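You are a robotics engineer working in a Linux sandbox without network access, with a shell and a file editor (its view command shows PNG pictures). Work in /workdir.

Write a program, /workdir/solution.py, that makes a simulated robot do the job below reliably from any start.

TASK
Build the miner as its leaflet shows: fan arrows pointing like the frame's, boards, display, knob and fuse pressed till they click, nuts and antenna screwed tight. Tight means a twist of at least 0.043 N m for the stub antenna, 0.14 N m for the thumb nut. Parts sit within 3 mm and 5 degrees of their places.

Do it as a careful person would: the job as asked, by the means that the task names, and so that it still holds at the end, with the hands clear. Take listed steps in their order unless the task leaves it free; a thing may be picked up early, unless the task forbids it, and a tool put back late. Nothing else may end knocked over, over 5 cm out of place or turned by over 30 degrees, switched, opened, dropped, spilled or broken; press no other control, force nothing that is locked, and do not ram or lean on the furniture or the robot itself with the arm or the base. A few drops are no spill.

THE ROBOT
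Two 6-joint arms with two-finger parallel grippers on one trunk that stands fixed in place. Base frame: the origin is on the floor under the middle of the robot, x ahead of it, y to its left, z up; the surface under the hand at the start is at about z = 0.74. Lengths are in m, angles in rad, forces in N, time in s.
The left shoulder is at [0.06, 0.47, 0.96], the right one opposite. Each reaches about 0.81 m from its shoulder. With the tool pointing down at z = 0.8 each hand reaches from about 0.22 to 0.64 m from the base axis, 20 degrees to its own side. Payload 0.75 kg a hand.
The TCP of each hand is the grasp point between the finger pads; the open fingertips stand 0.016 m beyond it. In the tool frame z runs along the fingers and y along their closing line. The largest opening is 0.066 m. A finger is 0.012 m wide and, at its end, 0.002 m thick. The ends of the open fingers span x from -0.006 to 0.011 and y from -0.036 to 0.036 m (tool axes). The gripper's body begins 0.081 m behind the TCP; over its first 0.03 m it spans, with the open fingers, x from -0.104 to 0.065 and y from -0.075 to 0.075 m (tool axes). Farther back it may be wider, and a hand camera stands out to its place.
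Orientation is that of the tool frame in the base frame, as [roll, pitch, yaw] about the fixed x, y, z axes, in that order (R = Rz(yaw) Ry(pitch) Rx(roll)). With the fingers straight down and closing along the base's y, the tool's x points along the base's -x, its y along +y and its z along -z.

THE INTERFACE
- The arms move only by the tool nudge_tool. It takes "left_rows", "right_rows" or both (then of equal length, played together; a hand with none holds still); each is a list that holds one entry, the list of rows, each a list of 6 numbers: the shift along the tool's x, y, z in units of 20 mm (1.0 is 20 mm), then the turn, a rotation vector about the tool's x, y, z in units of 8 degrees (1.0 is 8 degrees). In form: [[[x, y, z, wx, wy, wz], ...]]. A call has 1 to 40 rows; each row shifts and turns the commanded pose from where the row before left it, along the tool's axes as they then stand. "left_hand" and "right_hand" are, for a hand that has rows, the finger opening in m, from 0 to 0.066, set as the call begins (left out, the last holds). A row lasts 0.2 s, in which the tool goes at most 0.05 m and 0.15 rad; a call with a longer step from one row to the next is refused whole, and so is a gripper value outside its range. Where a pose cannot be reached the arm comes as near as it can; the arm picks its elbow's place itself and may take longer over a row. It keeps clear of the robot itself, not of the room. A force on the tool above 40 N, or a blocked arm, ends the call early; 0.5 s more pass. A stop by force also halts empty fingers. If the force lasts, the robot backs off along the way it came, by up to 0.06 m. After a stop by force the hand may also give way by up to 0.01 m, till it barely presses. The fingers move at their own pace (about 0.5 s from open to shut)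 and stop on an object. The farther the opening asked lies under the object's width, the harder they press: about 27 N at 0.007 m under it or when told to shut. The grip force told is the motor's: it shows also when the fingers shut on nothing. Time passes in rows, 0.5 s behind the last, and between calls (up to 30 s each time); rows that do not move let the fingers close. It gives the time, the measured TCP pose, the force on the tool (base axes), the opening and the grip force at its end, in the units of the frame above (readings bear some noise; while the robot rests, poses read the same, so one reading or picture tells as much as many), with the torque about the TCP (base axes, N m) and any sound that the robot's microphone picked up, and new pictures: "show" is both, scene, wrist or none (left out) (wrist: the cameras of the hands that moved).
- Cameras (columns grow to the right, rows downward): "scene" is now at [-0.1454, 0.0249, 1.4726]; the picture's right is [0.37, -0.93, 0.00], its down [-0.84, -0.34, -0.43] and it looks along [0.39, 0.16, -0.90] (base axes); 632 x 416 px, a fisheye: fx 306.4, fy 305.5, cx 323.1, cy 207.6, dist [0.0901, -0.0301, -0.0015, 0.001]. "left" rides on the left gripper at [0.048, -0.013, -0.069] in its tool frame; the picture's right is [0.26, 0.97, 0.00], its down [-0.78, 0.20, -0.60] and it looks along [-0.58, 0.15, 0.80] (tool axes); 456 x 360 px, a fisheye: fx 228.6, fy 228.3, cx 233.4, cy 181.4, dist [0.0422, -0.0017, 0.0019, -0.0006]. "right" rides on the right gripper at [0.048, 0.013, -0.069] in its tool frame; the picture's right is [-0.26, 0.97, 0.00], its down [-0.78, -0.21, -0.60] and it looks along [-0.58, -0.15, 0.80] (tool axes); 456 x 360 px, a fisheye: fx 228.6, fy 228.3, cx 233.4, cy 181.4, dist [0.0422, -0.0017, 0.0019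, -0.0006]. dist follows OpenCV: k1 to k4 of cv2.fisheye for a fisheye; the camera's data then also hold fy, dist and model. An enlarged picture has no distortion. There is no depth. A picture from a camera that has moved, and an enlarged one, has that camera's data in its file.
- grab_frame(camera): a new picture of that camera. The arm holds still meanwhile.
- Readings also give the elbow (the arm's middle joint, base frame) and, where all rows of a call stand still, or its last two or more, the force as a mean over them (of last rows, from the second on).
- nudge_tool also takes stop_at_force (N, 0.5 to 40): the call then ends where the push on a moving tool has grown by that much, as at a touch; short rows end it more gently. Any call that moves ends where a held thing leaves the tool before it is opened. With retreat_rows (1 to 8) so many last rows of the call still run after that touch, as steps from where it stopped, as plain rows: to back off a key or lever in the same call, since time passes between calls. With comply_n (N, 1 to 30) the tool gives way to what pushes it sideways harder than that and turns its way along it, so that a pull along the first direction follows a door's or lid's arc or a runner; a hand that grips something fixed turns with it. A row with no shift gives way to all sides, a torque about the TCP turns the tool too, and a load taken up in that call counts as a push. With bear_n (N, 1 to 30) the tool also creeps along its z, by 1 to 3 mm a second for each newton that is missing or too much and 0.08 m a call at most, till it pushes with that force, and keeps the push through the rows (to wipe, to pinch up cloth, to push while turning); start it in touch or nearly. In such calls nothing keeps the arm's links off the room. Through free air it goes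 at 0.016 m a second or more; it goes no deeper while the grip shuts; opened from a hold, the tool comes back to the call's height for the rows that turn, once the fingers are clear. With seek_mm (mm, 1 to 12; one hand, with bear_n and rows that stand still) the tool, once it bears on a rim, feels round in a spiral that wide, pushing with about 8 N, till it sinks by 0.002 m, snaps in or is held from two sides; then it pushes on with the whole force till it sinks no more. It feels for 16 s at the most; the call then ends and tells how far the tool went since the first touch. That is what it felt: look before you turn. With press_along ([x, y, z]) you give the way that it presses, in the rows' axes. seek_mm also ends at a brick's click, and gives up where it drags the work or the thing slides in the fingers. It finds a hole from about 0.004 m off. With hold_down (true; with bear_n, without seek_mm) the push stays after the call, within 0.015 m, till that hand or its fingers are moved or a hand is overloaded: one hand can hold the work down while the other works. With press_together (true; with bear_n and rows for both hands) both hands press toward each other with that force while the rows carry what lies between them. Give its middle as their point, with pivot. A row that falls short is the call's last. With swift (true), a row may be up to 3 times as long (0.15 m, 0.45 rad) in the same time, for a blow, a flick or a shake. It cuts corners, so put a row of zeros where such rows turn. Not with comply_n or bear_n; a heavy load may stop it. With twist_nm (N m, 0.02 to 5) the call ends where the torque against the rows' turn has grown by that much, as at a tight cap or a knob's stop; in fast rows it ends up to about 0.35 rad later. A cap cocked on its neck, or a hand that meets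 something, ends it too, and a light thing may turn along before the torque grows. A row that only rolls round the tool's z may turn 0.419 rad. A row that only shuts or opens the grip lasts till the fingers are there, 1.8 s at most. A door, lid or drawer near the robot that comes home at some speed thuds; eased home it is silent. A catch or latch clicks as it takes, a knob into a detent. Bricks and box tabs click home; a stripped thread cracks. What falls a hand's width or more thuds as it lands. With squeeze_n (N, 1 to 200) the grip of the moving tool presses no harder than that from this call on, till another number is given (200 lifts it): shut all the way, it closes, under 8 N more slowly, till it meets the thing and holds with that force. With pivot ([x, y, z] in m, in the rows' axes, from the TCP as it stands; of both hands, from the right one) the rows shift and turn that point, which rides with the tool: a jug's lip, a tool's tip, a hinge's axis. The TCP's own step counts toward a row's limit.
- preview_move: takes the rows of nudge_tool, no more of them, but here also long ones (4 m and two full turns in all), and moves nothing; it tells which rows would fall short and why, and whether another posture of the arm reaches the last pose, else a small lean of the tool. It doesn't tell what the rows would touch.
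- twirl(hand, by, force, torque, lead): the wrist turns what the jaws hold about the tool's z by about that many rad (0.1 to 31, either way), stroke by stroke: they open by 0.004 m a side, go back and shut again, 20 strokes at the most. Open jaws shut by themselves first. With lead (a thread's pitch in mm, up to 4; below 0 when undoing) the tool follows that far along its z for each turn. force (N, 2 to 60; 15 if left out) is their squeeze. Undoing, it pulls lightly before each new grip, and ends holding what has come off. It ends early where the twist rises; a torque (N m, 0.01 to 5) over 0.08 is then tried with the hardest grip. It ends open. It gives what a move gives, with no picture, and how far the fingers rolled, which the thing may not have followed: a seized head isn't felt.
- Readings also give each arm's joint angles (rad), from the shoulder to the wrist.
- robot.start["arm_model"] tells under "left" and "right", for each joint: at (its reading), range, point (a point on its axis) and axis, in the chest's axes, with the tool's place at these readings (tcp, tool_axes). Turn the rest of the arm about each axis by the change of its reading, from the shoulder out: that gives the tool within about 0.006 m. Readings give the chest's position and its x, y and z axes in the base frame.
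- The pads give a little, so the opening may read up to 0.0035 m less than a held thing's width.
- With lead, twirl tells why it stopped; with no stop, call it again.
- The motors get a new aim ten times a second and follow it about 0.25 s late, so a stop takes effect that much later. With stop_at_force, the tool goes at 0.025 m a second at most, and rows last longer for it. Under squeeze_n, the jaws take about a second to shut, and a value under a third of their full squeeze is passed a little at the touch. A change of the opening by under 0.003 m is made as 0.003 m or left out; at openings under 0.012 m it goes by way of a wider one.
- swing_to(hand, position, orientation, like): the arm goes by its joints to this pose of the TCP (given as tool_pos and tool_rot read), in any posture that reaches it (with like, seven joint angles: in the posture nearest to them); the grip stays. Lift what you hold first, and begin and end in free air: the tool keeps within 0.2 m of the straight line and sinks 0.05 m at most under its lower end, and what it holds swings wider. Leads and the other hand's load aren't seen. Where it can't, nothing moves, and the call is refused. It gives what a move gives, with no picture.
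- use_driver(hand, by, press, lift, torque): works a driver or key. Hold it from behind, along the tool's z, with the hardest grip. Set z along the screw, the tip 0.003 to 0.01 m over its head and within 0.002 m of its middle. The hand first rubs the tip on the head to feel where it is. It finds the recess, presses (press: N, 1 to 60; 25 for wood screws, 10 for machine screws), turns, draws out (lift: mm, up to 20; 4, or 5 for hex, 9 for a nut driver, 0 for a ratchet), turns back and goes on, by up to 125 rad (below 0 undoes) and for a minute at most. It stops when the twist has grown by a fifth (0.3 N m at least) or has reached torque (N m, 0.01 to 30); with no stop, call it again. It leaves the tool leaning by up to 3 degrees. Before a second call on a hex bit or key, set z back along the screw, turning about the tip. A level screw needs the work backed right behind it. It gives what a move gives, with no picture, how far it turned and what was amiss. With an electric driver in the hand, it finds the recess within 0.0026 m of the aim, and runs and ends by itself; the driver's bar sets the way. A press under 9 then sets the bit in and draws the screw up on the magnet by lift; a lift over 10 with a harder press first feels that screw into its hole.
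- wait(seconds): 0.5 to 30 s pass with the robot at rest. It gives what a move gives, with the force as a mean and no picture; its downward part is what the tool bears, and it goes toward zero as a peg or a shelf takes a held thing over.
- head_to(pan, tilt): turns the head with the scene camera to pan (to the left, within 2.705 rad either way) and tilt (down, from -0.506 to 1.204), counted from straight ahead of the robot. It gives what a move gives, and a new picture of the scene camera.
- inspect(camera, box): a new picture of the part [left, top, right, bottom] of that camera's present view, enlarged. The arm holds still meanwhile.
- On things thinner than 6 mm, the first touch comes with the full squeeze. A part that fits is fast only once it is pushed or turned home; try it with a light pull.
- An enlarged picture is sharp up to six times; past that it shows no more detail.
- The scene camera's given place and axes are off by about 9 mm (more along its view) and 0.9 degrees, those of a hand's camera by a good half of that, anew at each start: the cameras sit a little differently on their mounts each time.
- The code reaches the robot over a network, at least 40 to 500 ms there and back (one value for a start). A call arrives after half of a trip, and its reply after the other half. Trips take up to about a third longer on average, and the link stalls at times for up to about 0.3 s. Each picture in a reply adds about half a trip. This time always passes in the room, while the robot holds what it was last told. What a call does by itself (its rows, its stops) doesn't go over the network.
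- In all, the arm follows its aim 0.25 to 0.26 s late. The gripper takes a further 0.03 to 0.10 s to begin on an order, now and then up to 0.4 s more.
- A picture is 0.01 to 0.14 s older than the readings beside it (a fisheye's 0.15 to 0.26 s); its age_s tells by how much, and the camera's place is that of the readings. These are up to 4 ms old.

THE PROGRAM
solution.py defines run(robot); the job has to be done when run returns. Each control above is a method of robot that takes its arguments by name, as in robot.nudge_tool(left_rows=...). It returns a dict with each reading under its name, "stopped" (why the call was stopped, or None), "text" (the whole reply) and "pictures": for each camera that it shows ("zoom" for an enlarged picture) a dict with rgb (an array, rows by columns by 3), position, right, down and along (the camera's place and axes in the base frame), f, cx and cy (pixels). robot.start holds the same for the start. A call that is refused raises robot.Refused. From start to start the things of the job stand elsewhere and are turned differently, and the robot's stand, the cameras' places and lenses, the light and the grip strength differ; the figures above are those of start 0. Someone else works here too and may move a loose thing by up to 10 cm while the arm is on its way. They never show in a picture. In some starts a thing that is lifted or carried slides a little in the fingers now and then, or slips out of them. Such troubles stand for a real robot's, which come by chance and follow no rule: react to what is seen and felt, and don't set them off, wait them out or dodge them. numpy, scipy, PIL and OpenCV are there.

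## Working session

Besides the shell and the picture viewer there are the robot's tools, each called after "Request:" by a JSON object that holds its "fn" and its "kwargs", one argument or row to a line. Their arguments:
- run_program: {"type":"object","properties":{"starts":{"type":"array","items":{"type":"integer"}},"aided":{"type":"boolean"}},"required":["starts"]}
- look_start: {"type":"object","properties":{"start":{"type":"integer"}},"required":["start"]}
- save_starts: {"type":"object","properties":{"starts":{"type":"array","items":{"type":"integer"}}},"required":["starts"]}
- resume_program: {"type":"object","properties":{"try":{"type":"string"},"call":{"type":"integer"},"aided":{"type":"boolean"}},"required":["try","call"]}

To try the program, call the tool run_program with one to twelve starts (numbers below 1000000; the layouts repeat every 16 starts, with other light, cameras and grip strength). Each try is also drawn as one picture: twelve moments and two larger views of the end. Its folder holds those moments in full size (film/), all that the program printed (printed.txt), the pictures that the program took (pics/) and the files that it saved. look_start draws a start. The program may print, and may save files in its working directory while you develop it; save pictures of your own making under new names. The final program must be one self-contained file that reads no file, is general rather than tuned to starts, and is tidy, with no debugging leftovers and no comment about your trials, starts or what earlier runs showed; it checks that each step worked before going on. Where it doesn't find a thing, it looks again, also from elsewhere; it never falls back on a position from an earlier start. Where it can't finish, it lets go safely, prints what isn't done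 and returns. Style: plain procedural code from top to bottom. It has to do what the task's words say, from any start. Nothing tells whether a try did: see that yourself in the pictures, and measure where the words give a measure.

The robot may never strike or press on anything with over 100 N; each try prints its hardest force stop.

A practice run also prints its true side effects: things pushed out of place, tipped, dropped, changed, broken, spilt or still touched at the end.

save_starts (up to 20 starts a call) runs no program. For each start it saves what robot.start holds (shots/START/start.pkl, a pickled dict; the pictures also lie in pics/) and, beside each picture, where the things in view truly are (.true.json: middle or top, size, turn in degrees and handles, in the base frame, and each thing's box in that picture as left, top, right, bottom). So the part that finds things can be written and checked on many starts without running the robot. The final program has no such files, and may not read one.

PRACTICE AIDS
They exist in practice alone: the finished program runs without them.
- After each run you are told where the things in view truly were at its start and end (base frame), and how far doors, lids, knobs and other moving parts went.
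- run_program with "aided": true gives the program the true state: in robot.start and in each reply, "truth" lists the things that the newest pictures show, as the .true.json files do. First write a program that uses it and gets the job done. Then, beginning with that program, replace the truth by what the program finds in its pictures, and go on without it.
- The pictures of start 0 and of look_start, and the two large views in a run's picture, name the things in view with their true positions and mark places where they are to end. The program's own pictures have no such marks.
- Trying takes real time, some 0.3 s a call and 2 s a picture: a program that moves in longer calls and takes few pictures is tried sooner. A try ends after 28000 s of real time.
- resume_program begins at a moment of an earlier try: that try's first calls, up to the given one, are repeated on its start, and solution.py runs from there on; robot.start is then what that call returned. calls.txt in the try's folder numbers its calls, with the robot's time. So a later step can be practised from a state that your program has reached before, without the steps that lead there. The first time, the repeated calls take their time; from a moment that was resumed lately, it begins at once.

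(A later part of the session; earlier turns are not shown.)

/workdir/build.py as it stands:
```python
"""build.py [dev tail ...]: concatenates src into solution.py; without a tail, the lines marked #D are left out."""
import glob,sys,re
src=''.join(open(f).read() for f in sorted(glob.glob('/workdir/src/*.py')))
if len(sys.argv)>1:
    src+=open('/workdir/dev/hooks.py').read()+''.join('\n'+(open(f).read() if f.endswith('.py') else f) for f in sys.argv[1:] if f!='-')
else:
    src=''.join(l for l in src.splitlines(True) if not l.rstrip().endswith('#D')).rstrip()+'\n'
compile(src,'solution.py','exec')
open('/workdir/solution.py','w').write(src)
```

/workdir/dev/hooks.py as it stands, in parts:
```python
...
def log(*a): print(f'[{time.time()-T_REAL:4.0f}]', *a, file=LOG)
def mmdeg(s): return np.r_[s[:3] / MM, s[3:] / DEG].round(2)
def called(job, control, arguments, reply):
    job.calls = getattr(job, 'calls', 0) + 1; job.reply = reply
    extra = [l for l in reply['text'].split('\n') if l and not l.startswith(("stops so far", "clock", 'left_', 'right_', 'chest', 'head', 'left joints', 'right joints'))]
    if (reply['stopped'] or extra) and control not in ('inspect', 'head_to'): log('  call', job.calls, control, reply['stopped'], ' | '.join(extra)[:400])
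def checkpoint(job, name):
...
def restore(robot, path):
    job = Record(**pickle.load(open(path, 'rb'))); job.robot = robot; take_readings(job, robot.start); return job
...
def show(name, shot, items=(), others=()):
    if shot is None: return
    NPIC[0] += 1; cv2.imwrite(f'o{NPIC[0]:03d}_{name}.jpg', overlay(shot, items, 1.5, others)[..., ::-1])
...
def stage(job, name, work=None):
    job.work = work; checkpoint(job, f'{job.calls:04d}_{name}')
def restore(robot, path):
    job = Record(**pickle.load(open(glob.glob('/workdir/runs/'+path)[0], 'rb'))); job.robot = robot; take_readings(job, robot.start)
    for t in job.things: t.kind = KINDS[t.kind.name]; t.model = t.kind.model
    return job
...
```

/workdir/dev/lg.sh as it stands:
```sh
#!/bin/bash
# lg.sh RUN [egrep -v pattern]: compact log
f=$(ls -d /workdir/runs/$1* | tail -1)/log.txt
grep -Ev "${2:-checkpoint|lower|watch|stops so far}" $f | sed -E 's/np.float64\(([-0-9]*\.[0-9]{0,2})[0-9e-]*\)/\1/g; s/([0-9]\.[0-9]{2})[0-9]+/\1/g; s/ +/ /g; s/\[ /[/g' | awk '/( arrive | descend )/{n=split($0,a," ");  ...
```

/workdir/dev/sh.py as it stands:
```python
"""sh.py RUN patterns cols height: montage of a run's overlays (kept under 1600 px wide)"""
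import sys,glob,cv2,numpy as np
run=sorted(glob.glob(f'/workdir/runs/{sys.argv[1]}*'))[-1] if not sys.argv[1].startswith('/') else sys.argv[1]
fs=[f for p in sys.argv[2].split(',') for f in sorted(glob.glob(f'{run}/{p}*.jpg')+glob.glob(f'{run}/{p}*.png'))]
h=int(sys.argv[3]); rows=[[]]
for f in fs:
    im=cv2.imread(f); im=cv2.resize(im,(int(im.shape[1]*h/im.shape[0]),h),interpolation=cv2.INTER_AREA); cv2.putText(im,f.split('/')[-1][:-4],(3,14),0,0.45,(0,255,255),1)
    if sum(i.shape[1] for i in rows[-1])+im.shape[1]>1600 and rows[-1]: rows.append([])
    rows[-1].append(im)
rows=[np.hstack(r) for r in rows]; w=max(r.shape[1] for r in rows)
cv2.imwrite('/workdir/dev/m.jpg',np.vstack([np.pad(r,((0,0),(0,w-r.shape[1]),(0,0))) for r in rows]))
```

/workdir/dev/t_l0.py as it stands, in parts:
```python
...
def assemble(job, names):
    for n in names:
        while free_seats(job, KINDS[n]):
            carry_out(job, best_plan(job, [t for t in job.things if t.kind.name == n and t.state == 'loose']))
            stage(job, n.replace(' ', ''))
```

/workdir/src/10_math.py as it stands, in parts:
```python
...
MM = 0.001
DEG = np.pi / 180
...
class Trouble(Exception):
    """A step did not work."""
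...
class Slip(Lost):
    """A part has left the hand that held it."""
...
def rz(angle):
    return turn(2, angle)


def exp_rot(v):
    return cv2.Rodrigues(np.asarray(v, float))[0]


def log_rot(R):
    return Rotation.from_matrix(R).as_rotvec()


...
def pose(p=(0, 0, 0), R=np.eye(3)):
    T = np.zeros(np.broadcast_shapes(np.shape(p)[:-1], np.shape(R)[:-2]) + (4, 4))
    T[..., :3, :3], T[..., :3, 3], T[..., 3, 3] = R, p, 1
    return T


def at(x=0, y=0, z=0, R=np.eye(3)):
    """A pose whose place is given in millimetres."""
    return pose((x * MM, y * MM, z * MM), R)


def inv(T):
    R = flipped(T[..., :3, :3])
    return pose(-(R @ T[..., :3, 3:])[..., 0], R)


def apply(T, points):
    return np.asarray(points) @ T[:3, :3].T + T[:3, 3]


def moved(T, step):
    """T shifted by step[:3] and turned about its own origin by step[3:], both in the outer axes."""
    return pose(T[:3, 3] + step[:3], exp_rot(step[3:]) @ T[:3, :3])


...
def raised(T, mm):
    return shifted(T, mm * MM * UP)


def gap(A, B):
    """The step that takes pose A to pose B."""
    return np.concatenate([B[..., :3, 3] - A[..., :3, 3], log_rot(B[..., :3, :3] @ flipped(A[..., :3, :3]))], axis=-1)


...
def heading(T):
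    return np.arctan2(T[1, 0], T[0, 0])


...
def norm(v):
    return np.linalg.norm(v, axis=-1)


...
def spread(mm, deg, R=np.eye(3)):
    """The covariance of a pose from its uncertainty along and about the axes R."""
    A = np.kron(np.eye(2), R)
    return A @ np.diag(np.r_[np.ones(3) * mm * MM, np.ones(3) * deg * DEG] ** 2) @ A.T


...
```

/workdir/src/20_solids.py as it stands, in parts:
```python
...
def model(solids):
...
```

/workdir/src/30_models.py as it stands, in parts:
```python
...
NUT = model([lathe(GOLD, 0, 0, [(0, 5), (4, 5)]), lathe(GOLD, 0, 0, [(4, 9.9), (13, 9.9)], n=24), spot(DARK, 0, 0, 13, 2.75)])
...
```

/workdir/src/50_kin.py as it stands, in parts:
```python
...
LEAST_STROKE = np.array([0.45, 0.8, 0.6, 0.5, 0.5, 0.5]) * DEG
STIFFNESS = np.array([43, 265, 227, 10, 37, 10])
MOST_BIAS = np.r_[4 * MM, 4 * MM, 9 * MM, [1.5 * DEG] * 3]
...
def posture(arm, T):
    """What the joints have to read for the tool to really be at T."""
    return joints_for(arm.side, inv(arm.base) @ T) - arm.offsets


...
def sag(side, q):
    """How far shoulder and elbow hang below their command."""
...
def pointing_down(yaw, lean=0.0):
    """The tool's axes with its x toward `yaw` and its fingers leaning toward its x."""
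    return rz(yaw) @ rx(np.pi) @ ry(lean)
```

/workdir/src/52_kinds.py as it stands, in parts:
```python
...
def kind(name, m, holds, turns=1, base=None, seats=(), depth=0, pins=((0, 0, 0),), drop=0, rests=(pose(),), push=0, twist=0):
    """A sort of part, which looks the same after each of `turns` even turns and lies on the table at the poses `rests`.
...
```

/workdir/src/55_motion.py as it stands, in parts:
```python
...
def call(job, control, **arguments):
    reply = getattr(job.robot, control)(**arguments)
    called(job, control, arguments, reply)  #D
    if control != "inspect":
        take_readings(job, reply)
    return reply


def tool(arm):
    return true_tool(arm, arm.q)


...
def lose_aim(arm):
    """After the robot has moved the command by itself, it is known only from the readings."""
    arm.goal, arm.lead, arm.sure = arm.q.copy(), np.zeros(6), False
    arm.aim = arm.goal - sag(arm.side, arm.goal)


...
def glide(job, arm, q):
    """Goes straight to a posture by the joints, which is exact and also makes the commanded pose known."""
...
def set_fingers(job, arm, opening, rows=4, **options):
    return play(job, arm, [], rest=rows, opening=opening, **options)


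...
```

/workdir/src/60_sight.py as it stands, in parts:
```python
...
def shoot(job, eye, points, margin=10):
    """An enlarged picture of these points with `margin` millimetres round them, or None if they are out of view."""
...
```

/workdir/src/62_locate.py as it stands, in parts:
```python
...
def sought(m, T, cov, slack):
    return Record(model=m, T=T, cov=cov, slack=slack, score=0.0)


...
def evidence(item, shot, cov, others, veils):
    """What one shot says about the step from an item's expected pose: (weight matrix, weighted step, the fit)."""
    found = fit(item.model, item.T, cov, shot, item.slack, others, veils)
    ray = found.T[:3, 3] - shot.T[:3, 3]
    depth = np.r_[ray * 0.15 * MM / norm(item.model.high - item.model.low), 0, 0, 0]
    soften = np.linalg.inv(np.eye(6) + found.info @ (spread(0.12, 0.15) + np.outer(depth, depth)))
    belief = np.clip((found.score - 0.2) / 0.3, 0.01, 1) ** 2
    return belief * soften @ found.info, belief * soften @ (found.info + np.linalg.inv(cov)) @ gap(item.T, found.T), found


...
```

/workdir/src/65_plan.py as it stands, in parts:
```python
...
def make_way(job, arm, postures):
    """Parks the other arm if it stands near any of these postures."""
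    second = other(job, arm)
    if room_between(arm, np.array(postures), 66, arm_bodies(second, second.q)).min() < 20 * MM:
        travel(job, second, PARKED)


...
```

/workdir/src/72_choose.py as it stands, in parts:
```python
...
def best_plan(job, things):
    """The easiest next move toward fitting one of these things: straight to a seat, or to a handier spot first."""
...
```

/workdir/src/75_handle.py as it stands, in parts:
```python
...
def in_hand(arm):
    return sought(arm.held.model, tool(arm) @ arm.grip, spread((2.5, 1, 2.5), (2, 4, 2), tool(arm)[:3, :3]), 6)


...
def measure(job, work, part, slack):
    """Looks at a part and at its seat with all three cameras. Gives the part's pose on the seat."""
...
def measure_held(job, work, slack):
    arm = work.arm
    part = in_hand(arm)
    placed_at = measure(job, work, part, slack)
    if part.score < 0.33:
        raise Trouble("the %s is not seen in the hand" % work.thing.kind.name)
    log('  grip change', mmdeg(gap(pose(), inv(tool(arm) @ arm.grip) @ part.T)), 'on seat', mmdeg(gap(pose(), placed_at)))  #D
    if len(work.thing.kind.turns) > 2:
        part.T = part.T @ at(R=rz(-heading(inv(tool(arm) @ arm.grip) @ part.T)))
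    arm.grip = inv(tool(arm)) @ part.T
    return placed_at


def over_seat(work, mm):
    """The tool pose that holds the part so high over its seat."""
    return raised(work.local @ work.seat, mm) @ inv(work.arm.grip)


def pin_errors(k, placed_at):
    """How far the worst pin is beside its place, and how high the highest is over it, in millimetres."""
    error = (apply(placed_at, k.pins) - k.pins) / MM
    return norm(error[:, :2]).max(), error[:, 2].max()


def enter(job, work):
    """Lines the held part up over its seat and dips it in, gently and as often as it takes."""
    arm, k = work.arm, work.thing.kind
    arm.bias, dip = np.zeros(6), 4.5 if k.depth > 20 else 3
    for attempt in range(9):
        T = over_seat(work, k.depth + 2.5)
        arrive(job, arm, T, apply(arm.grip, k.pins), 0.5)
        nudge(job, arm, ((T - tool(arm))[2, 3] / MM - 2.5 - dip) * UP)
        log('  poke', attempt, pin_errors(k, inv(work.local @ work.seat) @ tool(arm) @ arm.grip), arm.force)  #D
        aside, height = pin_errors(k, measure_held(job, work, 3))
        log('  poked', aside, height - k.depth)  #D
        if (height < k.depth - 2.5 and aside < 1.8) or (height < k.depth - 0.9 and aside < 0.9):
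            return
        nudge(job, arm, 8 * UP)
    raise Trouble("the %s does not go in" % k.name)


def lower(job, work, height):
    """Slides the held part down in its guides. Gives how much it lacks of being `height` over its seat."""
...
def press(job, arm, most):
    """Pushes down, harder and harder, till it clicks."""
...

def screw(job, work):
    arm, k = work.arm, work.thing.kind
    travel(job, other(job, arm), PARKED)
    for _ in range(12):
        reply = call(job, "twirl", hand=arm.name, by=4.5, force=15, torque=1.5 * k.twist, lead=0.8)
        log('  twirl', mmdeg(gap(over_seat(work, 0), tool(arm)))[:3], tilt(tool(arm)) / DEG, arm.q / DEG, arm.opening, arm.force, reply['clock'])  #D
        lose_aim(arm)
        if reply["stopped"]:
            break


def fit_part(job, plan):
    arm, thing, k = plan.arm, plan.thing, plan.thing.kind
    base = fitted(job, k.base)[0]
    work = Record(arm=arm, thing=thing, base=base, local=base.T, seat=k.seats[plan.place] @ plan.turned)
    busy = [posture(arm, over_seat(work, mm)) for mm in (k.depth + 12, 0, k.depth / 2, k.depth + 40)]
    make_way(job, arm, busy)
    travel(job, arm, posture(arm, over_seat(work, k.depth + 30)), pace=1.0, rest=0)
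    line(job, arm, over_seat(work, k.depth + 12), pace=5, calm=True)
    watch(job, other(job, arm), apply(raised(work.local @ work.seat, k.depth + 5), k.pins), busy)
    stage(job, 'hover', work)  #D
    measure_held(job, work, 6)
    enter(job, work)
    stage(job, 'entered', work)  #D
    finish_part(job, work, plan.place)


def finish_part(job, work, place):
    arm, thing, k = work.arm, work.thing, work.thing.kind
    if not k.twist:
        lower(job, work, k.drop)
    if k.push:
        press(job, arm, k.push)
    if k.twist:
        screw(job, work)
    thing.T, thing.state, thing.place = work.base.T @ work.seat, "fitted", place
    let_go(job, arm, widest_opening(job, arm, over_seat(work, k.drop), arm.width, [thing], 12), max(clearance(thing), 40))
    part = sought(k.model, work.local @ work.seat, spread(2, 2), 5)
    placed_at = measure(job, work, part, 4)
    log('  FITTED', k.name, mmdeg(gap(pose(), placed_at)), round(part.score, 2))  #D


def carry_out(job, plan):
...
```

Request:
{"fn": "resume_program", "kwargs": {
  "try": "038_start0",
  "call": 517
}}

```text
start 0: the program ran to its end; ended at 1873 s after 123 calls; force stops 0; side effects: none; picture: runs/042_start0/film.png
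truly, at the start (base frame, m): miner frame middle [0.415, 0.1, 0.786], turned -90.0 degrees; case fan middle [0.554, 0.406, 0.77], turned -65.0 degrees; case fan middle [0.279, 0.442, 0.77], turned -6.0 degrees; fan guard middle [0.402, 0.287, 0.78], turned -96.0 degrees; fan guard middle [0.43, 0.285, 0.78], turned -96.0 degrees; copper bus bar middle [0.508, -0.003, 0.744], turned 111.0 degrees; copper bus bar middle [0.516, 0.052, 0.744], turned -116.0 degrees; side panel middle [0.457, 0.282, 0.784], turned -96.0 degrees; side panel middle [0.485, 0.279, 0.784], turned -96.0 degrees; top deck middle [0.47, -0.131, 0.766], turned -95.0 degrees; hash board middle [0.213, 0.251, 0.78], turned -103.0 degrees; hash board middle [0.248, 0.243, 0.78], turned -103.0 degrees; hash board middle [0.283, 0.235, 0.78], turned -103.0 degrees; thumb nut middle [0.458, -0.375, 0.746], turned -81.0 degrees; thumb nut middle [0.565, -0.134, 0.746], turned 134.0 degrees; control board middle [0.36, -0.132, 0.748], turned 22.0 degrees
truly, at the end (base frame, m): miner frame middle [0.284, 0.045, 0.786], turned 90.0 degrees; case fan middle [0.284, -0.022, 0.784], turned 90.0 degrees; fan guard middle [0.284, 0.126, 0.789], turned 180.0 degrees; fan guard middle [0.284, -0.036, 0.789], turned 0.0 degrees; side panel middle [0.245, 0.046, 0.785], turned 90.0 degrees; side panel middle [0.324, 0.046, 0.785], turned 90.0 degrees; top deck middle [0.285, 0.045, 0.838], turned 90.0 degrees; hash board middle [0.31, 0.045, 0.786], turned 90.0 degrees; hash board middle [0.266, 0.045, 0.786], turned 89.0 degrees; thumb nut middle [0.322, -0.025, 0.834], turned 164.0 degrees; thumb nut middle [0.247, 0.115, 0.834], turned -62.0 degrees; control board middle [0.36, -0.132, 0.748], turned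 22.0 degrees; display module middle [0.61, -0.321, 0.744], turned 60.0 degrees; speed knob middle [0.524, 0.153, 0.747], turned 121.0 degrees; fuse middle [0.254, -0.146, 0.743], turned 98.0 degrees; stub antenna middle [0.612, -0.207, 0.768], turned -111.0 degrees
```

```bash
cd /workdir && dev/lg.sh 042 'checkpoint|watch|locate' 220
```

```text
[4] PLAN thumb nut right grasp 0 cost 0.0 None
   arr 0.8 0.7
[9] gripped thumb nut 18.8 of 19.8 26.8 [0.11 -0.64 0.09 0.05 -0.08 -0.07]
[18] grip change [-0.15 0.44 0.9 -0. -0.19 -0.78] on seat [-0.18 2.2 19.53 0.04 -0.01 -0.76]
   arr 1.2 0.6 0.4
[20] poke 0 (0.50, 4.45) [1. -1.5 7.3]
[23] grip change [0.07 0.03 0.24 0.02 -0.24 -0.73] on seat [-0.83 0.66 3.71 0.23 -0.05 -0.53]
[23] poked 1.06 -2.68
[44] call 545 twirl None fingers rolled: 4.50 | strokes: 3
[44] twirl [2.97 -0.97 0.14] 179.26 [59.54 39.32 72.28 0.22 68.06 41.55] 50.99 [0.2 1. 1.2] 1370.5
[54] call 546 twirl None fingers rolled: 4.50 | strokes: 3
[54] twirl [-1.31 -2.05 -1.11] 178.60 [59.9 39.27 72.64 0.2 68.42 119.33] 29.9 [-1.6 -1.9 -0.6] 1389.3
[70] call 547 twirl None fingers rolled: 4.50 | strokes: 3
[70] twirl [3.72 0.82 3.44] 179.28 [59.67 39.4 71.46 -0.03 68.73 16.9 ] 66.10 [-1.2 -0.9 0.2] 1432.3
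[81] call 548 twirl None fingers rolled: 4.50 | strokes: 3
[81] twirl [2.23 -0.58 4.99] 178.59 [59.71 39.4 71.15 0.03 69.77 94.28] 29.9 [-1. -1.5 0.2] 1451.3
[98] call 549 twirl None fingers rolled: 4.50 | strokes: 4
[98] twirl [0.56 -1.07 1.44] 177.93 [60.05 39.79 71.17 -0.55 69.89 -8.66] 29.9 [-0.7 -3.1 -0.9] 1483.6
[117] call 550 twirl None fingers rolled: 4.50 | strokes: 5
[117] twirl [0.26 -0.66 -0.14] 177.78 [60.12 40.06 71.01 -0.59 69.92 69.65] 30.7 [-1.7 -2.6 0.1] 1510.8
[139] call 551 twirl the twist at the wrist rose to the torque asked for fingers rolled: 1.71 | strokes: 3 | stopped: the twist at the wrist rose to the torque asked for
[139] twirl [-0.97 -1.46 -1.49] 178.49 [60.15 39.39 72.51 -0.47 68.37 -20.38] 50.99 [0.2 -0.7 -0.3] 1541.0
[141] FITTED thumb nut [-0.13 -0.75 0.56 0.05 0.45 0.33] 0.7
[143] PLAN thumb nut right grasp 2 cost 6.1 [0.4 0.03]
   arr 1.1 0.4 3.1 2.4 0.6
[148] gripped thumb nut 18.8 of 19.8 27.1 [0.32 -0.29 0.74 0.03 0.2 -0.13]
[163] PLAN thumb nut left grasp 0 cost 0.0 None
   arr 1.1 1.1
[168] gripped thumb nut 19.1 of 19.8 26.8 [0.6 -0.79 -0.79 0.33 0.07 -0.02]
[179] grip change [0.45 0.55 2.03 1.07 0.6 0.69] on seat [0.56 -0.42 19.04 0.97 0.21 0.18]
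   arr 1.2 1.0 0.6
[183] poke 0 (0.52, 4.99) [0.7 2.1 8.7]
[186] grip change [-1.13 -0.13 -0.47 -2.08 0.53 0.46] on seat [-1.1 -0.18 4.46 -2.03 0.5 0.59]
[186] poked 1.11 -1.93
   arr 0.5
[190] poke 1 (1.09, 4.17) [-0.4 2.2 8.7]
[193] grip change [-0.28 -0.29 0.09 -1.49 0.38 -0.44] on seat [-1.04 -0.08 4.5 -1.34 0.33 -0.02]
[193] poked 1.04 -1.89
   arr 1.2 1.1 0.3
[198] poke 2 (0.54, 5.27) [-1.1 2.1 8.4]
[201] grip change [-0.11 -0.51 -0.02 -0.02 0.2 -0.29] on seat [-2.88 -1.82 5.49 0.3 0.09 -0.42]
[201] poked 3.40 -0.91
   arr 0.4
[206] poke 3 (0.51, 4.93) [0.1 2.5 8.3]
[210] grip change [2.63 0.44 -0.23 -0.61 0.63 -0.74] on seat [-0.6 -0.06 4.7 -0.33 0.43 -0.3 ]
[210] poked 0.59 -1.70
[233] call 630 twirl None fingers rolled: 4.50 | strokes: 3
[233] twirl [-0.05 -1.16 1.99] 176.67 [60.47 20.37 105.28 4.29 58.84 -107.53] 29.9 [0.9 -0.8 -0.6] 1700.4
[252] call 631 twirl None fingers rolled: 4.50 | strokes: 3
[252] twirl [-0.71 2.13 -0.39] 177.20 [60.16 19.7 106.92 4.71 57.08 -5. ] 30.7 [0.3 -2. -0.4] 1726.1
[281] call 632 twirl None fingers rolled: 4.50 | strokes: 5
[281] twirl [-0.25 3.95 0.54] 176.93 [59.78 19.41 107.18 5.17 57.16 -84. ] 49.9 [-0.8 1.5 0.2] 1759.4
[298] call 633 twirl None fingers rolled: 4.50 | strokes: 3
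[298] twirl [-2.78 0.87 0.09] 177.16 [60.32 19.52 107.1 5.18 56.81 19.04] 29.9 [-0.2 -0.7 -0.4] 1785.7
[313] call 634 twirl None fingers rolled: 4.50 | strokes: 3
[313] twirl [-5.08 2.2 0.08] 177.04 [60.43 19.18 107.68 5.42 56.56 -57.75] 29.9 [0.4 0.2 1. ] 1804.0
[342] call 635 twirl None fingers rolled: 4.50 | strokes: 5
[342] twirl [-5.07 2.62 -0.34] 176.97 [60.37 19.19 107.75 5.48 56.52 -136.57] 30.4 [0.9 -2.2 -0.1] 1831.8
[370] call 636 twirl the grip shut on nothing fingers rolled: 0.0 | strokes: 0 | stopped: the grip shut on nothing
[370] twirl [-9.05 1.05 1.73] 178.18 [61.29 18.2 108.86 4.8 55.09 45.01] 0.0 [-0.5 -0.3 0.1] 1868.0
[373] FITTED thumb nut [0.61 -0.42 -0.31 0.03 -0.2 -0.78] 0.85
```

```bash
cd /workdir && python3 - <<'EOF'
p='src/75_handle.py'; s=open(p).read()
old=s[s.index('def screw('):s.index('def fit_part(')]
new='''def rolled(arm, q, angle):
    """The posture q with the wrist at `angle`, counted in the direction that tightens a thread."""
    return np.r_[q[:5], -arm.side * angle]


def run_down(job, work, q):
    """One stroke with a gentle grip, pushing lightly. Tells whether the twist rose."""
    arm, k = work.arm, work.thing.kind
    angle = STROKE + arm.side * arm.q[5]
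    n = int(angle / 0.35) + 1
    rows = [[0, 0, 0.07, 0, 0, 0]] + [[0, 0, 0, 0, 0, angle / n / (8 * DEG)]] * n + [[0] * 6]
    reply = call(job, "nudge_tool", **{arm.name + "_rows": [rows]}, twist_nm=0.5 * k.twist + 0.02)
    log('  stroke', mmdeg(gap(over_seat(work, 0), tool(arm)))[:3], arm.q / DEG, arm.opening, arm.force, reply[arm.name + '_torque'], reply['clock'])  #D
    arm.goal = rolled(arm, q, -arm.side * arm.q[5])
    arm.aim = arm.goal - sag(arm.side, arm.goal)
    return reply["stopped"] is not None


def screw(job, work):
    """Runs a part down its thread in long strokes, and has the robot pull it tight."""
    arm, k = work.arm, work.thing.kind
    q = posture(arm, moved(over_seat(work, 2), arm.bias))
    make_way(job, arm, [rolled(arm, q, a) for a in np.linspace(-STROKE, STROKE, 9)])
    arm.held, squeeze = None, 4 + 40 * k.twist
    for stroke in range(9):
        set_fingers(job, arm, 0, rows=6 if stroke else 1, squeeze_n=squeeze)
        snug = run_down(job, work, q)
        set_fingers(job, arm, arm.width + 9, rows=3)
        glide(job, arm, rolled(arm, q, -1 if snug else -STROKE))
        if snug:
            break
    for torque in (1.5, 2.5, 4):
        reply = call(job, "twirl", hand=arm.name, by=2, force=squeeze, torque=torque * k.twist, lead=0.8)
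        log('  twirl', torque, mmdeg(gap(over_seat(work, 0), tool(arm)))[:3], arm.q / DEG, arm.opening, arm.force, reply['clock'])  #D
        lose_aim(arm)
        glide(job, arm, rolled(arm, q, -1))
    set_fingers(job, arm, arm.width + 9, rows=1, squeeze_n=200)


'''
s=s.replace(old,new)
s=s.replace('(height < k.depth - 2.5 and aside < 1.8) or (height < k.depth - 0.9 and aside < 0.9)','aside < min(1.8, 0.2 + 0.8 * (k.depth - height)) and height < k.depth - 0.8')
s=s.replace('spread((2.5, 1, 2.5), (2, 4, 2), tool(arm)[:3, :3])','spread((2, 1, 2), (1, 3, 1), tool(arm)[:3, :3])')
s=s.replace('''    if len(work.thing.kind.turns) > 2:
        part.T = part.T @ at(R=rz(-heading(inv(tool(arm) @ arm.grip) @ part.T)))
''','''    if len(work.thing.kind.turns) > 2:
        upright = (tool(arm) @ arm.grip)[:3, :3]
        turned = log_rot(upright.T @ part.T[:3, :3])
        part.T = pose(part.T[:3, 3], upright @ exp_rot(turned * (1, 1, 0) * (norm(turned[:2]) > 3 * DEG)))
''')
open(p,'w').write(s)
p='src/50_kin.py'; s=open(p).read()
s=s.replace('STIFFNESS =','STROKE = 2.7\nSTIFFNESS =')
open(p,'w').write(s)
p='src/62_locate.py'; s=open(p).read()
s=s.replace('''    depth = np.r_[ray * 0.15 * MM / norm(item.model.high - item.model.low), 0, 0, 0]
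    soften = np.linalg.inv(np.eye(6) + found.info @ (spread(0.12, 0.15) + np.outer(depth, depth)))''','''    coarseness = MM / norm(item.model.high - item.model.low)
    depth = np.r_[0.2 * coarseness * ray, 0, 0, 0]
    soften = np.linalg.inv(np.eye(6) + found.info @ (spread(0.12, 0.6 * coarseness / DEG) + np.outer(depth, depth)))''')
open(p,'w').write(s)
EOF
sed -i 's/def called(job, control, arguments, reply):/def called(job, control, arguments, reply):/' dev/hooks.py
cat > /tmp/t.py <<'EOF'
@guarded
def run(robot):
    job = restore(robot, '038*/cp_0517*')
    assemble(job, ['thumb nut'])
EOF
python3 build.py dev/t_l0.py /tmp/t.py
```

```text
(no output)
```

Request:
{"fn": "resume_program", "kwargs": {
  "try": "038_start0",
  "call": 517
}}

```text
start 0: the program ran to its end; ended at 1564 s after 107 calls; force stops 0; side effects: none; picture: runs/043_start0/film.png
truly, at the start (base frame, m): miner frame middle [0.415, 0.1, 0.786], turned -90.0 degrees; case fan middle [0.554, 0.406, 0.77], turned -65.0 degrees; case fan middle [0.279, 0.442, 0.77], turned -6.0 degrees; fan guard middle [0.402, 0.287, 0.78], turned -96.0 degrees; fan guard middle [0.43, 0.285, 0.78], turned -96.0 degrees; copper bus bar middle [0.508, -0.003, 0.744], turned 111.0 degrees; copper bus bar middle [0.516, 0.052, 0.744], turned -116.0 degrees; side panel middle [0.457, 0.282, 0.784], turned -96.0 degrees; side panel middle [0.485, 0.279, 0.784], turned -96.0 degrees; top deck middle [0.47, -0.131, 0.766], turned -95.0 degrees; hash board middle [0.213, 0.251, 0.78], turned -103.0 degrees; hash board middle [0.248, 0.243, 0.78], turned -103.0 degrees; hash board middle [0.283, 0.235, 0.78], turned -103.0 degrees; thumb nut middle [0.458, -0.375, 0.746], turned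 -81.0 degrees; thumb nut middle [0.565, -0.134, 0.746], turned 134.0 degrees; control board middle [0.36, -0.132, 0.748], turned 22.0 degrees
truly, at the end (base frame, m): miner frame middle [0.279, 0.043, 0.786], turned 90.0 degrees; case fan middle [0.28, -0.024, 0.784], turned 91.0 degrees; fan guard middle [0.279, 0.124, 0.789], turned -180.0 degrees; fan guard middle [0.28, -0.038, 0.789], turned 0.0 degrees; side panel middle [0.24, 0.043, 0.785], turned 90.0 degrees; side panel middle [0.319, 0.043, 0.785], turned 90.0 degrees; top deck middle [0.28, 0.043, 0.838], turned 90.0 degrees; hash board middle [0.305, 0.043, 0.786], turned 90.0 degrees; hash board middle [0.261, 0.043, 0.786], turned 90.0 degrees; thumb nut middle [0.318, -0.027, 0.837], turned -31.0 degrees; thumb nut middle [0.241, 0.113, 0.836], turned 2.0 degrees; control board middle [0.36, -0.132, 0.748], turned 22.0 degrees; display module middle [0.61, -0.321, 0.744], turned 60.0 degrees; speed knob middle [0.524, 0.153, 0.747], turned 121.0 degrees; fuse middle [0.254, -0.146, 0.743], turned 98.0 degrees; stub antenna middle [0.612, -0.207, 0.768], turned -111.0 degrees
```

```bash
cd /workdir && dev/lg.sh 043 'checkpoint|watch|locate' 220
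```

```text
[4] PLAN thumb nut right grasp 0 cost 0.0 None
   arr 0.9 0.6
[10] gripped thumb nut 18.8 of 19.8 26.7 [-0.28 -0.47 -0.13 0.11 -0.2 -0.07]
[20] grip change [-0.23 0.61 0.83 0.03 -0.26 -0.21] on seat [-1.12 1.65 19.19 -0. 0.05 -0.17]
   arr 1.1 0.2
[23] poke 0 (0.84, 3.89) [1.6 -1.1 6.1]
[25] grip change [0.26 -0.43 0.65 -0.16 -0.1 -0.18] on seat [-0.9 0.67 3.77 0.33 0.12 -0.14]
[25] poked 1.11 -2.62
[31] stroke [-0.62 -0.77 3.66] [59.74 38.27 73.57 0.57 67.27 154.15] 19.4 [-1.1 -1.6 4.8] [0.01, -0.01, 0.04] 1333.3
[40] call 548 nudge_tool stopped in row 9 (right hand): the torque grew by the amount asked; the commanded pose is now the measured one stopped in row 9 (right hand): the torque grew by the amount asked; the commanded po
[40] stroke [-1.62 0.45 -1.54] [59.92 38.62 73.99 0.54 66.26 -11.38] 19.09 [-1. 1.2 2.4] [-0.03, 0.04, -0.06] 1346.8
[47] call 551 twirl None fingers rolled: 2.00 | strokes: 2
[47] twirl 1.5 [-3.42 -1.05 -1.69] [59.98 38.68 73.92 0.6 66.97 56.97] 31.0 [-0.5 -0.7 0.7] 1358.2
[54] call 553 twirl None fingers rolled: 2.00 | strokes: 2
[54] twirl 2.5 [-0.21 -0.57 0.37] [59.9 38.51 73.81 0.06 66.65 56.97] 31.3 [0. -0.7 -1. ] 1368.9
[59] call 555 twirl None fingers rolled: 2.00 | strokes: 2
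[59] twirl 4 [-0.73 -0.76 1.48] [59.77 38.52 73.55 0.52 67.18 57.07] 31.6 [-0.8 -0.5 -0.6] 1379.7
[63] FITTED thumb nut [-0.59 0.5 3.33 0.62 0.03 0.09] 0.79
[65] PLAN thumb nut right grasp 2 cost 6.1 [0.4 0.03]
   arr 0.3 0.5
[69] gripped thumb nut 18.8 of 19.8 27.1 [0.46 -0.37 -0.83 -0.02 0.04 0.1 ]
[83] PLAN thumb nut left grasp 0 cost 0.0 None
   arr 1.6 0.2 0.7
[89] gripped thumb nut 18.6 of 19.8 27.2 [0.33 -0.52 1.03 0.01 0.07 -0.21]
[99] grip change [0.62 0.24 0.52 -0.14 0.63 -0.02] on seat [0.56 -0.14 17.22 -0.13 0.12 -0.51]
   arr 0.5
[101] poke 0 (0.19, 4.90) [0.9 -0.1 7.9]
[103] grip change [-0.94 0.23 -0.37 -0.59 0.46 0.01] on seat [-0.98 0.14 4.49 -0.45 0.34 -0.02]
[103] poked 0.98 -1.90
[114] stroke [-0.33 -1.42 3.7 ] [61.17 19.33 106.59 3.12 55.35 -154. ] 18.8 [-1.2 3.3 7.7] [0.0, -0.06, 0.07] 1491.1
[125] stroke [-1.22 -0.82 -0.59] [61.33 19.65 107.08 2.9 54.52 -153.87] 19.09 [-0.1 -1.3 1.5] [-0.07, 0.01, 0.07] 1507.8
[136] call 611 nudge_tool stopped in row 8 (left hand): the torque grew by the amount asked; the commanded pose is now the measured one stopped in row 8 (left hand): the torque grew by the amount asked; the commanded pos
[136] stroke [-0.84 -1.27 -0.52] [61.16 19.63 107.09 3.27 54.35 30.47] 19.09 [-0.5 0.9 0.1] [0.02, -0.01, -0.05] 1521.1
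[145] call 614 twirl None fingers rolled: 2.00 | strokes: 2
[145] twirl 1.5 [-0.57 2.01 -0.39] [60.95 19.64 107.06 3.18 55.21 -57.22] 29.9 [-0.9 0. 0. ] 1532.9
[151] call 616 twirl None fingers rolled: 2.00 | strokes: 2
[151] twirl 2.5 [-1.24 -2.43 4.01] [61.45 19.02 107.05 2.89 54.54 -56.84] 31.3 [1.5 -2. -0.5] 1543.7
[157] call 618 twirl None fingers rolled: 2.00 | strokes: 2
[157] twirl 4 [0.02 0.93 0.2 ] [60.9 19.72 106.78 3.3 55.33 -57.05] 31.6 [-1.1 2.2 -0.1] 1554.8
[161] FITTED thumb nut [0.18 0.23 2.07 0.4 -0.07 1.4 ] 0.84
```

```bash
cd /workdir && python3 - <<'EOF'
p='src/75_handle.py'; s=open(p).read()
old=s[s.index('def run_down('):s.index('def fit_part(')]
new='''def roll(job, arm, angle, first, **options):
    """Plays the rows `first` and then turns the wrist alone, to `angle`."""
    by = angle + arm.side * arm.q[5]
    n = int(abs(by) / 0.41) + 1
    reply = call(job, "nudge_tool", **{arm.name + "_rows": [first + [[0, 0, 0, 0, 0, by / n / (8 * DEG)]] * n]}, **options)
    arm.goal = rolled(arm, arm.goal, -arm.side * arm.q[5] if reply["stopped"] else angle)
    arm.aim = arm.goal - sag(arm.side, arm.goal)


def screw(job, work):
    """Runs a part down its thread in long strokes, with a grip that slips once it is snug, and then pulls it tight."""
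    arm, k = work.arm, work.thing.kind
    q, still, wide = posture(arm, moved(over_seat(work, 2), arm.bias)), [[0] * 6], {arm.name + "_hand": (arm.width + 10) * MM}
    make_way(job, arm, [rolled(arm, q, a) for a in np.linspace(-STROKE, STROKE, 9)])
    arm.held = None
    for stroke in range(7):
        set_fingers(job, arm, 0, rows=5 if stroke else 1, squeeze_n=4.5)
        roll(job, arm, STROKE, [[0, 0, 0.07, 0, 0, 0]], twist_nm=0.2)
        log('  stroke', mmdeg(gap(over_seat(work, 0), tool(arm)))[:3], arm.q / DEG, arm.opening, arm.squeeze, arm.force, job.reply[arm.name + '_torque'], job.reply['clock'])  #D
        roll(job, arm, -STROKE, still * 4, **wide)
        glide(job, arm, rolled(arm, q, -STROKE))
    set_fingers(job, arm, arm.width + 10, rows=1, squeeze_n=200)
    for torque in (1.5, 2.5, 4):
        glide(job, arm, rolled(arm, q, -1))
        reply = call(job, "twirl", hand=arm.name, by=2, force=15, torque=torque * k.twist, lead=0.8)
        log('  twirl', torque, mmdeg(gap(over_seat(work, 0), tool(arm)))[:3], arm.q / DEG, arm.opening, arm.force, reply['clock'])  #D
        lose_aim(arm)


'''
s=s.replace(old,new)
open(p,'w').write(s)
EOF
sed -i "s/' | '.join(extra)\[:400\]/' | '.join(e for e in extra if e[-25:] not in (reply['stopped'] or ''))[:300]/" dev/hooks.py
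python3 build.py dev/t_l0.py /tmp/t.py
```

```text
(no output)
```

Request:
{"fn": "resume_program", "kwargs": {
  "try": "038_start0",
  "call": 517
}}

```text
start 0: the program ran to its end; ended at 1442 s after 68 calls; force stops 0; side effects: none; picture: runs/044_start0/film.png
truly, at the start (base frame, m): miner frame middle [0.415, 0.1, 0.786], turned -90.0 degrees; case fan middle [0.554, 0.406, 0.77], turned -65.0 degrees; case fan middle [0.279, 0.442, 0.77], turned -6.0 degrees; fan guard middle [0.402, 0.287, 0.78], turned -96.0 degrees; fan guard middle [0.43, 0.285, 0.78], turned -96.0 degrees; copper bus bar middle [0.508, -0.003, 0.744], turned 111.0 degrees; copper bus bar middle [0.516, 0.052, 0.744], turned -116.0 degrees; side panel middle [0.457, 0.282, 0.784], turned -96.0 degrees; side panel middle [0.485, 0.279, 0.784], turned -96.0 degrees; top deck middle [0.47, -0.131, 0.766], turned -95.0 degrees; hash board middle [0.213, 0.251, 0.78], turned -103.0 degrees; hash board middle [0.248, 0.243, 0.78], turned -103.0 degrees; hash board middle [0.283, 0.235, 0.78], turned -103.0 degrees; thumb nut middle [0.458, -0.375, 0.746], turned -81.0 degrees; thumb nut middle [0.565, -0.134, 0.746], turned 134.0 degrees; control board middle [0.36, -0.132, 0.748], turned 22.0 degrees
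truly, at the end (base frame, m): miner frame middle [0.266, 0.032, 0.786], turned 75.0 degrees; fan guard middle [0.286, 0.111, 0.789], turned 165.0 degrees; fan guard middle [0.245, -0.046, 0.789], turned -15.0 degrees; side panel middle [0.228, 0.043, 0.785], turned 75.0 degrees; side panel middle [0.305, 0.023, 0.785], turned 75.0 degrees; top deck middle [0.266, 0.033, 0.838], turned 75.0 degrees; hash board middle [0.291, 0.026, 0.786], turned 75.0 degrees; hash board middle [0.248, 0.037, 0.786], turned 75.0 degrees; thumb nut middle [0.285, -0.045, 0.838], turned 128.0 degrees; thumb nut middle [0.565, -0.134, 0.746], turned 134.0 degrees; control board middle [0.36, -0.132, 0.748], turned 22.0 degrees; display module middle [0.61, -0.321, 0.744], turned 60.0 degrees; speed knob middle [0.524, 0.153, 0.747], turned 121.0 degrees; fuse middle [0.254, -0.146, 0.743], turned 98.0 degrees; stub antenna middle [0.612, -0.207, 0.768], turned -111.0 degrees; control board rest middle [0.355, -0.182, 0.746], turned -63.0 degrees
<run_path>.Lost: the deck is not where it was
```

```bash
cd /workdir && dev/lg.sh 044 'checkpoint|watch|locate|grip|arrive|descend' 180
```

```text
[4] PLAN thumb nut right grasp 0 cost 0.0 None
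[25] poke 0 (0.41, 4.04) [1.4 -0.1 4.9]
[27] poked 1.00 -2.57
[35] stroke [-0.74 -0.71 3.73] [59.78 38.15 73.77 0.36 66.91 154.39] 19.7 5.4 [-1.8 -1.1 4.2] [0.02, 0.01, 0.04] 1338.2
[45] stroke [1.43 -0.51 -0.58] [59.61 38.62 73.79 0.27 66.24 153.68] 0.0 21.1 [2.4 -1.8 2.3] [0.03, 0.02, 0.07] 1354.2
[50] stroke [-2.64 1.41 -1.76] [59.95 38.78 73.75 0.72 66.33 153.9 ] 0.0 4.7 [-1. -0.9 0. ] [-0.03, 0.03, -0.02] 1367.1
[54] stroke [-3.04 1.01 -2.64] [60.01 38.88 73.74 0.61 66.44 153.77] 0.0 0.0 [-0.3 -0.6 -0.3] [-0.05, 0.0, 0.01] 1379.8
[57] stroke [-2.54 1.21 -3.05] [59.97 38.91 73.77 0.61 66.25 153.84] 0.0 0.1 [-0.5 0.1 -0.4] [0.01, -0.01, 0.01] 1392.5
[61] stroke [-2.54 1.91 -3.36] [60.01 38.97 73.73 0.6 66.1 153.66] 0.0 0.1 [0.9 1.3 0.4] [-0.01, 0.04, -0.01] 1405.2
[65] stroke [-3.25 -0.19 -4.23] [59.99 38.9 74.04 0.53 66.28 153.78] 0.0 5.2 [-2.2 -2.4 0.8] [0.03, 0.03, 0.0] 1418.0
[69] call 577 twirl the jaws are shut, and hold nothing fingers rolled: 0.0 | strokes: 0
[69] twirl 1.5 [-3.06 0.92 -3.95] [59.94 38.94 73.9 0.79 66.17 -57.41] 0.0 [0.7 0. -0.2] 1430.0
[70] call 579 twirl the jaws are shut, and hold nothing fingers rolled: 0.0 | strokes: 0
[70] twirl 2.5 [-0.87 -1.7 -0.13] [59.72 38.61 73.72 0.4 66.98 -57.24] 0.0 [-0.4 0.7 -1.4] 1433.4
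[70] call 581 twirl the jaws are shut, and hold nothing fingers rolled: 0.0 | strokes: 0
[70] twirl 4 [0.24 -1.01 0.15] [59.73 38.58 73.71 0.17 66.68 -57.3 ] 0.0 [1.7 3.5 -0.4] 1436.7
[73] ERROR line 1592, in measure < line 1733, in finish_part < line 1719, in fit_part < line 1741, in carry_out < line 1845, in assemble < line 1851, in run < line 1819, in run :: 
```

```bash
cd /workdir && ls runs/044_start0/film; sed -n '538,556p' runs/044_start0/calls.txt | tr '\n' ';'; python3 dev/sh.py 044 'film/04,film/05,film/06' 330
```

```text
00_1274s.png
01_1274s.png
02_1343s.png
03_1343s.png
04_1343s.png
05_1343s.png
06_1414s.png
07_1414s.png
08_1414s.png
09_1414s.png
10_1442s.png
11_1442s.png
538 1322.6 s swing_to;539 1323.7 s swing_to;540 1324.7 s swing_to;541 1325.8 s swing_to;542 1326.8 s swing_to;543 1327.0 s inspect;544 1327.5 s inspect;545 1328.0 s inspect;546 1335.5 s nudge_tool;547 1337.0 s nudge_tool;548 1338.2 s nudge_tool;549 1342.8 s nudge_tool;550 1343.8 s swing_to;551 1350.4 s nudge_tool;552 1354.2 s nudge_tool;553 1358.9 s nudge_tool;554 1359.9 s swing_to;555 1363.2 s nudge_tool;556 1367.1 s nudge_tool;
```

View /workdir/dev/m.jpg

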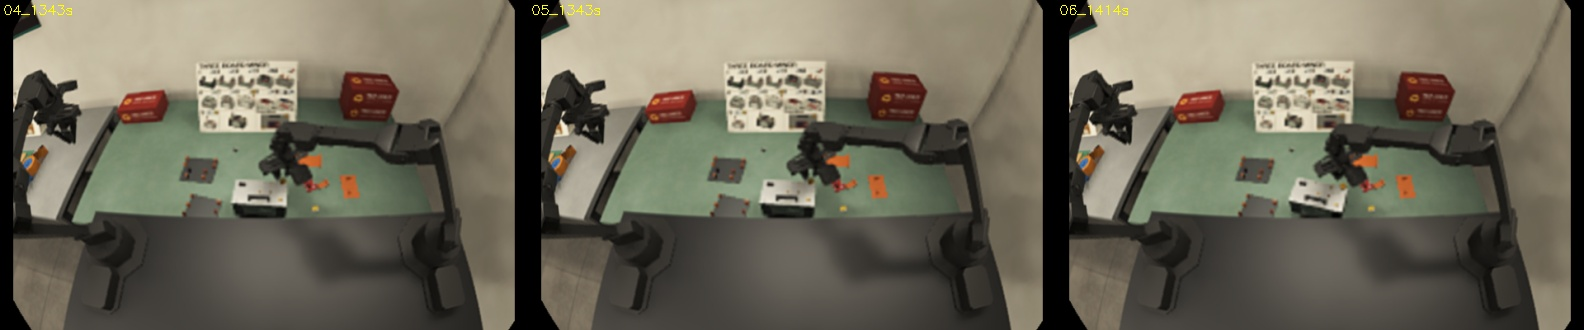

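```bash
cd /workdir && ls runs/044_start0 | grep cp_; cat > /tmp/t.py <<'EOF'
@guarded
def run(robot):
    job = restore(robot, '044*/cp_*entered*'); work = job.work; arm = work.arm; arm.held = None
    q = posture(arm, moved(over_seat(work, 2), arm.bias))
    arm.goal = rolled(arm, q, -STROKE); arm.aim = arm.goal - sag(arm.side, arm.goal) + arm.lead
    def pic(n):
        s = shoot(job, arm.eye, apply(work.local @ work.seat, NUT.outline), 20); show(n, s)
        log(n, mmdeg(gap(over_seat(work, 0), tool(arm)))[:3], arm.q / DEG, arm.opening, arm.squeeze, arm.force, job.reply['clock'])
    pic('open')
    for i in range(3):
        set_fingers(job, arm, 0, rows=1, squeeze_n=4.5); pic('shut')
    for a in (-1.5, 0, 1.5, 2.7):
        roll(job, arm, a, [[0, 0, 0.02, 0, 0, 0]], twist_nm=0.2); pic('roll')
EOF
python3 build.py dev/t_l0.py /tmp/t.py
```

```text
cp_0532_hover.pkl
cp_0545_entered.pkl
```

Request:
{"fn": "resume_program", "kwargs": {
  "try": "044_start0",
  "call": 550
}}

```text
start 0: the program ran to its end; ended at 1344 s after 1 calls; force stops 0; side effects: none; picture: runs/045_start0/film.png
truly, at the start (base frame, m): miner frame middle [0.415, 0.1, 0.786], turned -90.0 degrees; case fan middle [0.554, 0.406, 0.77], turned -65.0 degrees; case fan middle [0.279, 0.442, 0.77], turned -6.0 degrees; fan guard middle [0.402, 0.287, 0.78], turned -96.0 degrees; fan guard middle [0.43, 0.285, 0.78], turned -96.0 degrees; copper bus bar middle [0.508, -0.003, 0.744], turned 111.0 degrees; copper bus bar middle [0.516, 0.052, 0.744], turned -116.0 degrees; side panel middle [0.457, 0.282, 0.784], turned -96.0 degrees; side panel middle [0.485, 0.279, 0.784], turned -96.0 degrees; top deck middle [0.47, -0.131, 0.766], turned -95.0 degrees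; hash board middle [0.213, 0.251, 0.78], turned -103.0 degrees; hash board middle [0.248, 0.243, 0.78], turned -103.0 degrees; hash board middle [0.283, 0.235, 0.78], turned -103.0 degrees; thumb nut middle [0.458, -0.375, 0.746], turned -81.0 degrees; thumb nut middle [0.565, -0.134, 0.746], turned 134.0 degrees; control board middle [0.36, -0.132, 0.748], turned 22.0 degrees
truly, at the end (base frame, m): miner frame middle [0.273, 0.04, 0.786], turned 86.0 degrees; fan guard middle [0.278, 0.121, 0.789], turned 176.0 degrees; side panel middle [0.234, 0.043, 0.785], turned 86.0 degrees; side panel middle [0.313, 0.038, 0.785], turned 86.0 degrees; top deck middle [0.273, 0.04, 0.838], turned 86.0 degrees; hash board middle [0.299, 0.039, 0.786], turned 86.0 degrees; hash board middle [0.255, 0.041, 0.786], turned 86.0 degrees; thumb nut middle [0.307, -0.032, 0.838], turned 75.0 degrees; thumb nut middle [0.565, -0.134, 0.746], turned 134.0 degrees; control board middle [0.36, -0.132, 0.748], turned 22.0 degrees; display module middle [0.61, -0.321, 0.744], turned 60.0 degrees; stub antenna middle [0.612, -0.207, 0.768], turned -111.0 degrees; control board rest middle [0.355, -0.182, 0.746], turned -63.0 degrees; deck rest middle [0.47, -0.131, 0.746], turned -95.0 degrees; small parts stand middle [0.345, -0.285, 0.746], turned -90.0 degrees; hash board rack middle [0.249, 0.245, 0.753], turned -103.0 degrees
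KeyError: 'clock'
```

```bash
cd /workdir && dev/lg.sh 045 'checkpoint|watch|locate|grip|arrive|descend' 180; python3 dev/sh.py 045 'o0' 300
```

```text
[29] ERROR line 1855, in pic < line 1856, in run < line 1819, in run :: KeyError: 'clock'
```

View /workdir/dev/m.jpg

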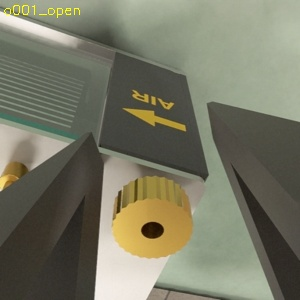

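```bash
cd /workdir
python3 - <<'EOF'
p='src/75_handle.py'; s=open(p).read()
old=s[s.index('def rolled('):s.index('def fit_part(')]
new='''def screw(job, work):
    """Turns a part down its thread till the robot feels it tight, centring the hand on it again and again."""
    arm, k = work.arm, work.thing.kind
    arm.held, arm.grip, height = None, inv(pose((0, 0, inv(arm.grip)[2, 3]), pointing_down(0))), k.depth - 2
    make_way(job, arm, [np.r_[arm.q[:5], roll] for roll in np.linspace(-3, 3, 9)])
    for _ in range(14):
        reply = call(job, "twirl", hand=arm.name, by=5, force=15, torque=job.factor * k.twist, lead=0.8)
        lose_aim(arm)
        set_fingers(job, arm, arm.width + 14, rows=2)
        part = sought(k.model, raised(work.local @ work.seat, height), spread(2, 0.5), 6)
        aside, height = pin_errors(k, measure(job, work, part, 6))
        log('  twirl', mmdeg(gap(over_seat(work, 0), tool(arm)))[:3], arm.q[5] / DEG, arm.opening, reply['clock'], 'aside', aside, 'height', height, part.score)  #D
        if part.score < 0.35 or aside > 3:
            raise Slip("the %s has come off its thread" % k.name)
        glide(job, arm, np.r_[posture(arm, moved(over_seat(work, max(height, 0.5)), arm.bias))[:5], arm.q[5]])
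        if "rose" in (reply["stopped"] or "") and height < 1.6:
            job.factor *= 1.5  #D
            if job.factor < 6: continue  #D
            return
    raise Trouble("the %s does not get tight" % k.name)


'''
s=s.replace(old,new)
s=s.replace('''    if not k.twist:
        lower(job, work, k.drop)
    if k.push:
        press(job, arm, k.push)
    if k.twist:
        screw(job, work)
''','''    if k.twist:
        screw(job, work)
    else:
        lower(job, work, k.drop)
    if k.push:
        press(job, arm, k.push)
''')
open(p,'w').write(s)
p='src/50_kin.py'; s=open(p).read(); s=s.replace('STROKE = 2.7\n',''); open(p,'w').write(s)
EOF
cat > /tmp/t.py <<'EOF'
@guarded
def run(robot):
    job = restore(robot, '038*/cp_0517*'); job.factor = 1.5
    carry_out(job, best_plan(job, [t for t in job.things if t.kind.name == 'thumb nut' and t.state == 'loose']))
    stage(job, 'nut1')
EOF
python3 build.py dev/t_l0.py /tmp/t.py
```

```text
(no output)
```

Request:
{"fn": "resume_program", "kwargs": {
  "try": "038_start0",
  "call": 517
}}

```text
start 0: the program ran to its end; ended at 1638 s after 66 calls; force stops 0; side effects: none; picture: runs/046_start0/film.png
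truly, at the start (base frame, m): miner frame middle [0.415, 0.1, 0.786], turned -90.0 degrees; case fan middle [0.554, 0.406, 0.77], turned -65.0 degrees; case fan middle [0.279, 0.442, 0.77], turned -6.0 degrees; fan guard middle [0.402, 0.287, 0.78], turned -96.0 degrees; fan guard middle [0.43, 0.285, 0.78], turned -96.0 degrees; copper bus bar middle [0.508, -0.003, 0.744], turned 111.0 degrees; copper bus bar middle [0.516, 0.052, 0.744], turned -116.0 degrees; side panel middle [0.457, 0.282, 0.784], turned -96.0 degrees; side panel middle [0.485, 0.279, 0.784], turned -96.0 degrees; top deck middle [0.47, -0.131, 0.766], turned -95.0 degrees; hash board middle [0.213, 0.251, 0.78], turned -103.0 degrees; hash board middle [0.248, 0.243, 0.78], turned -103.0 degrees; hash board middle [0.283, 0.235, 0.78], turned -103.0 degrees; thumb nut middle [0.458, -0.375, 0.746], turned -81.0 degrees; thumb nut middle [0.565, -0.134, 0.746], turned 134.0 degrees; control board middle [0.36, -0.132, 0.748], turned 22.0 degrees
truly, at the end (base frame, m): miner frame middle [0.273, 0.046, 0.786], turned 86.0 degrees; case fan middle [0.269, -0.021, 0.784], turned 86.0 degrees; fan guard middle [0.278, 0.126, 0.789], turned 176.0 degrees; fan guard middle [0.268, -0.035, 0.789], turned -4.0 degrees; side panel middle [0.234, 0.048, 0.785], turned 86.0 degrees; side panel middle [0.313, 0.043, 0.785], turned 86.0 degrees; top deck middle [0.274, 0.046, 0.838], turned 86.0 degrees; hash board middle [0.299, 0.044, 0.786], turned 86.0 degrees; hash board middle [0.255, 0.047, 0.786], turned 86.0 degrees; thumb nut middle [0.307, -0.027, 0.833], turned 40.0 degrees; thumb nut middle [0.565, -0.134, 0.746], turned 134.0 degrees; control board middle [0.36, -0.132, 0.748],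 turned 22.0 degrees; display module middle [0.61, -0.321, 0.744], turned 60.0 degrees; speed knob middle [0.524, 0.153, 0.747], turned 121.0 degrees; fuse middle [0.254, -0.146, 0.743], turned 98.0 degrees; stub antenna middle [0.612, -0.207, 0.768], turned -111.0 degrees
<run_path>.Lost: the deck is not where it was
```

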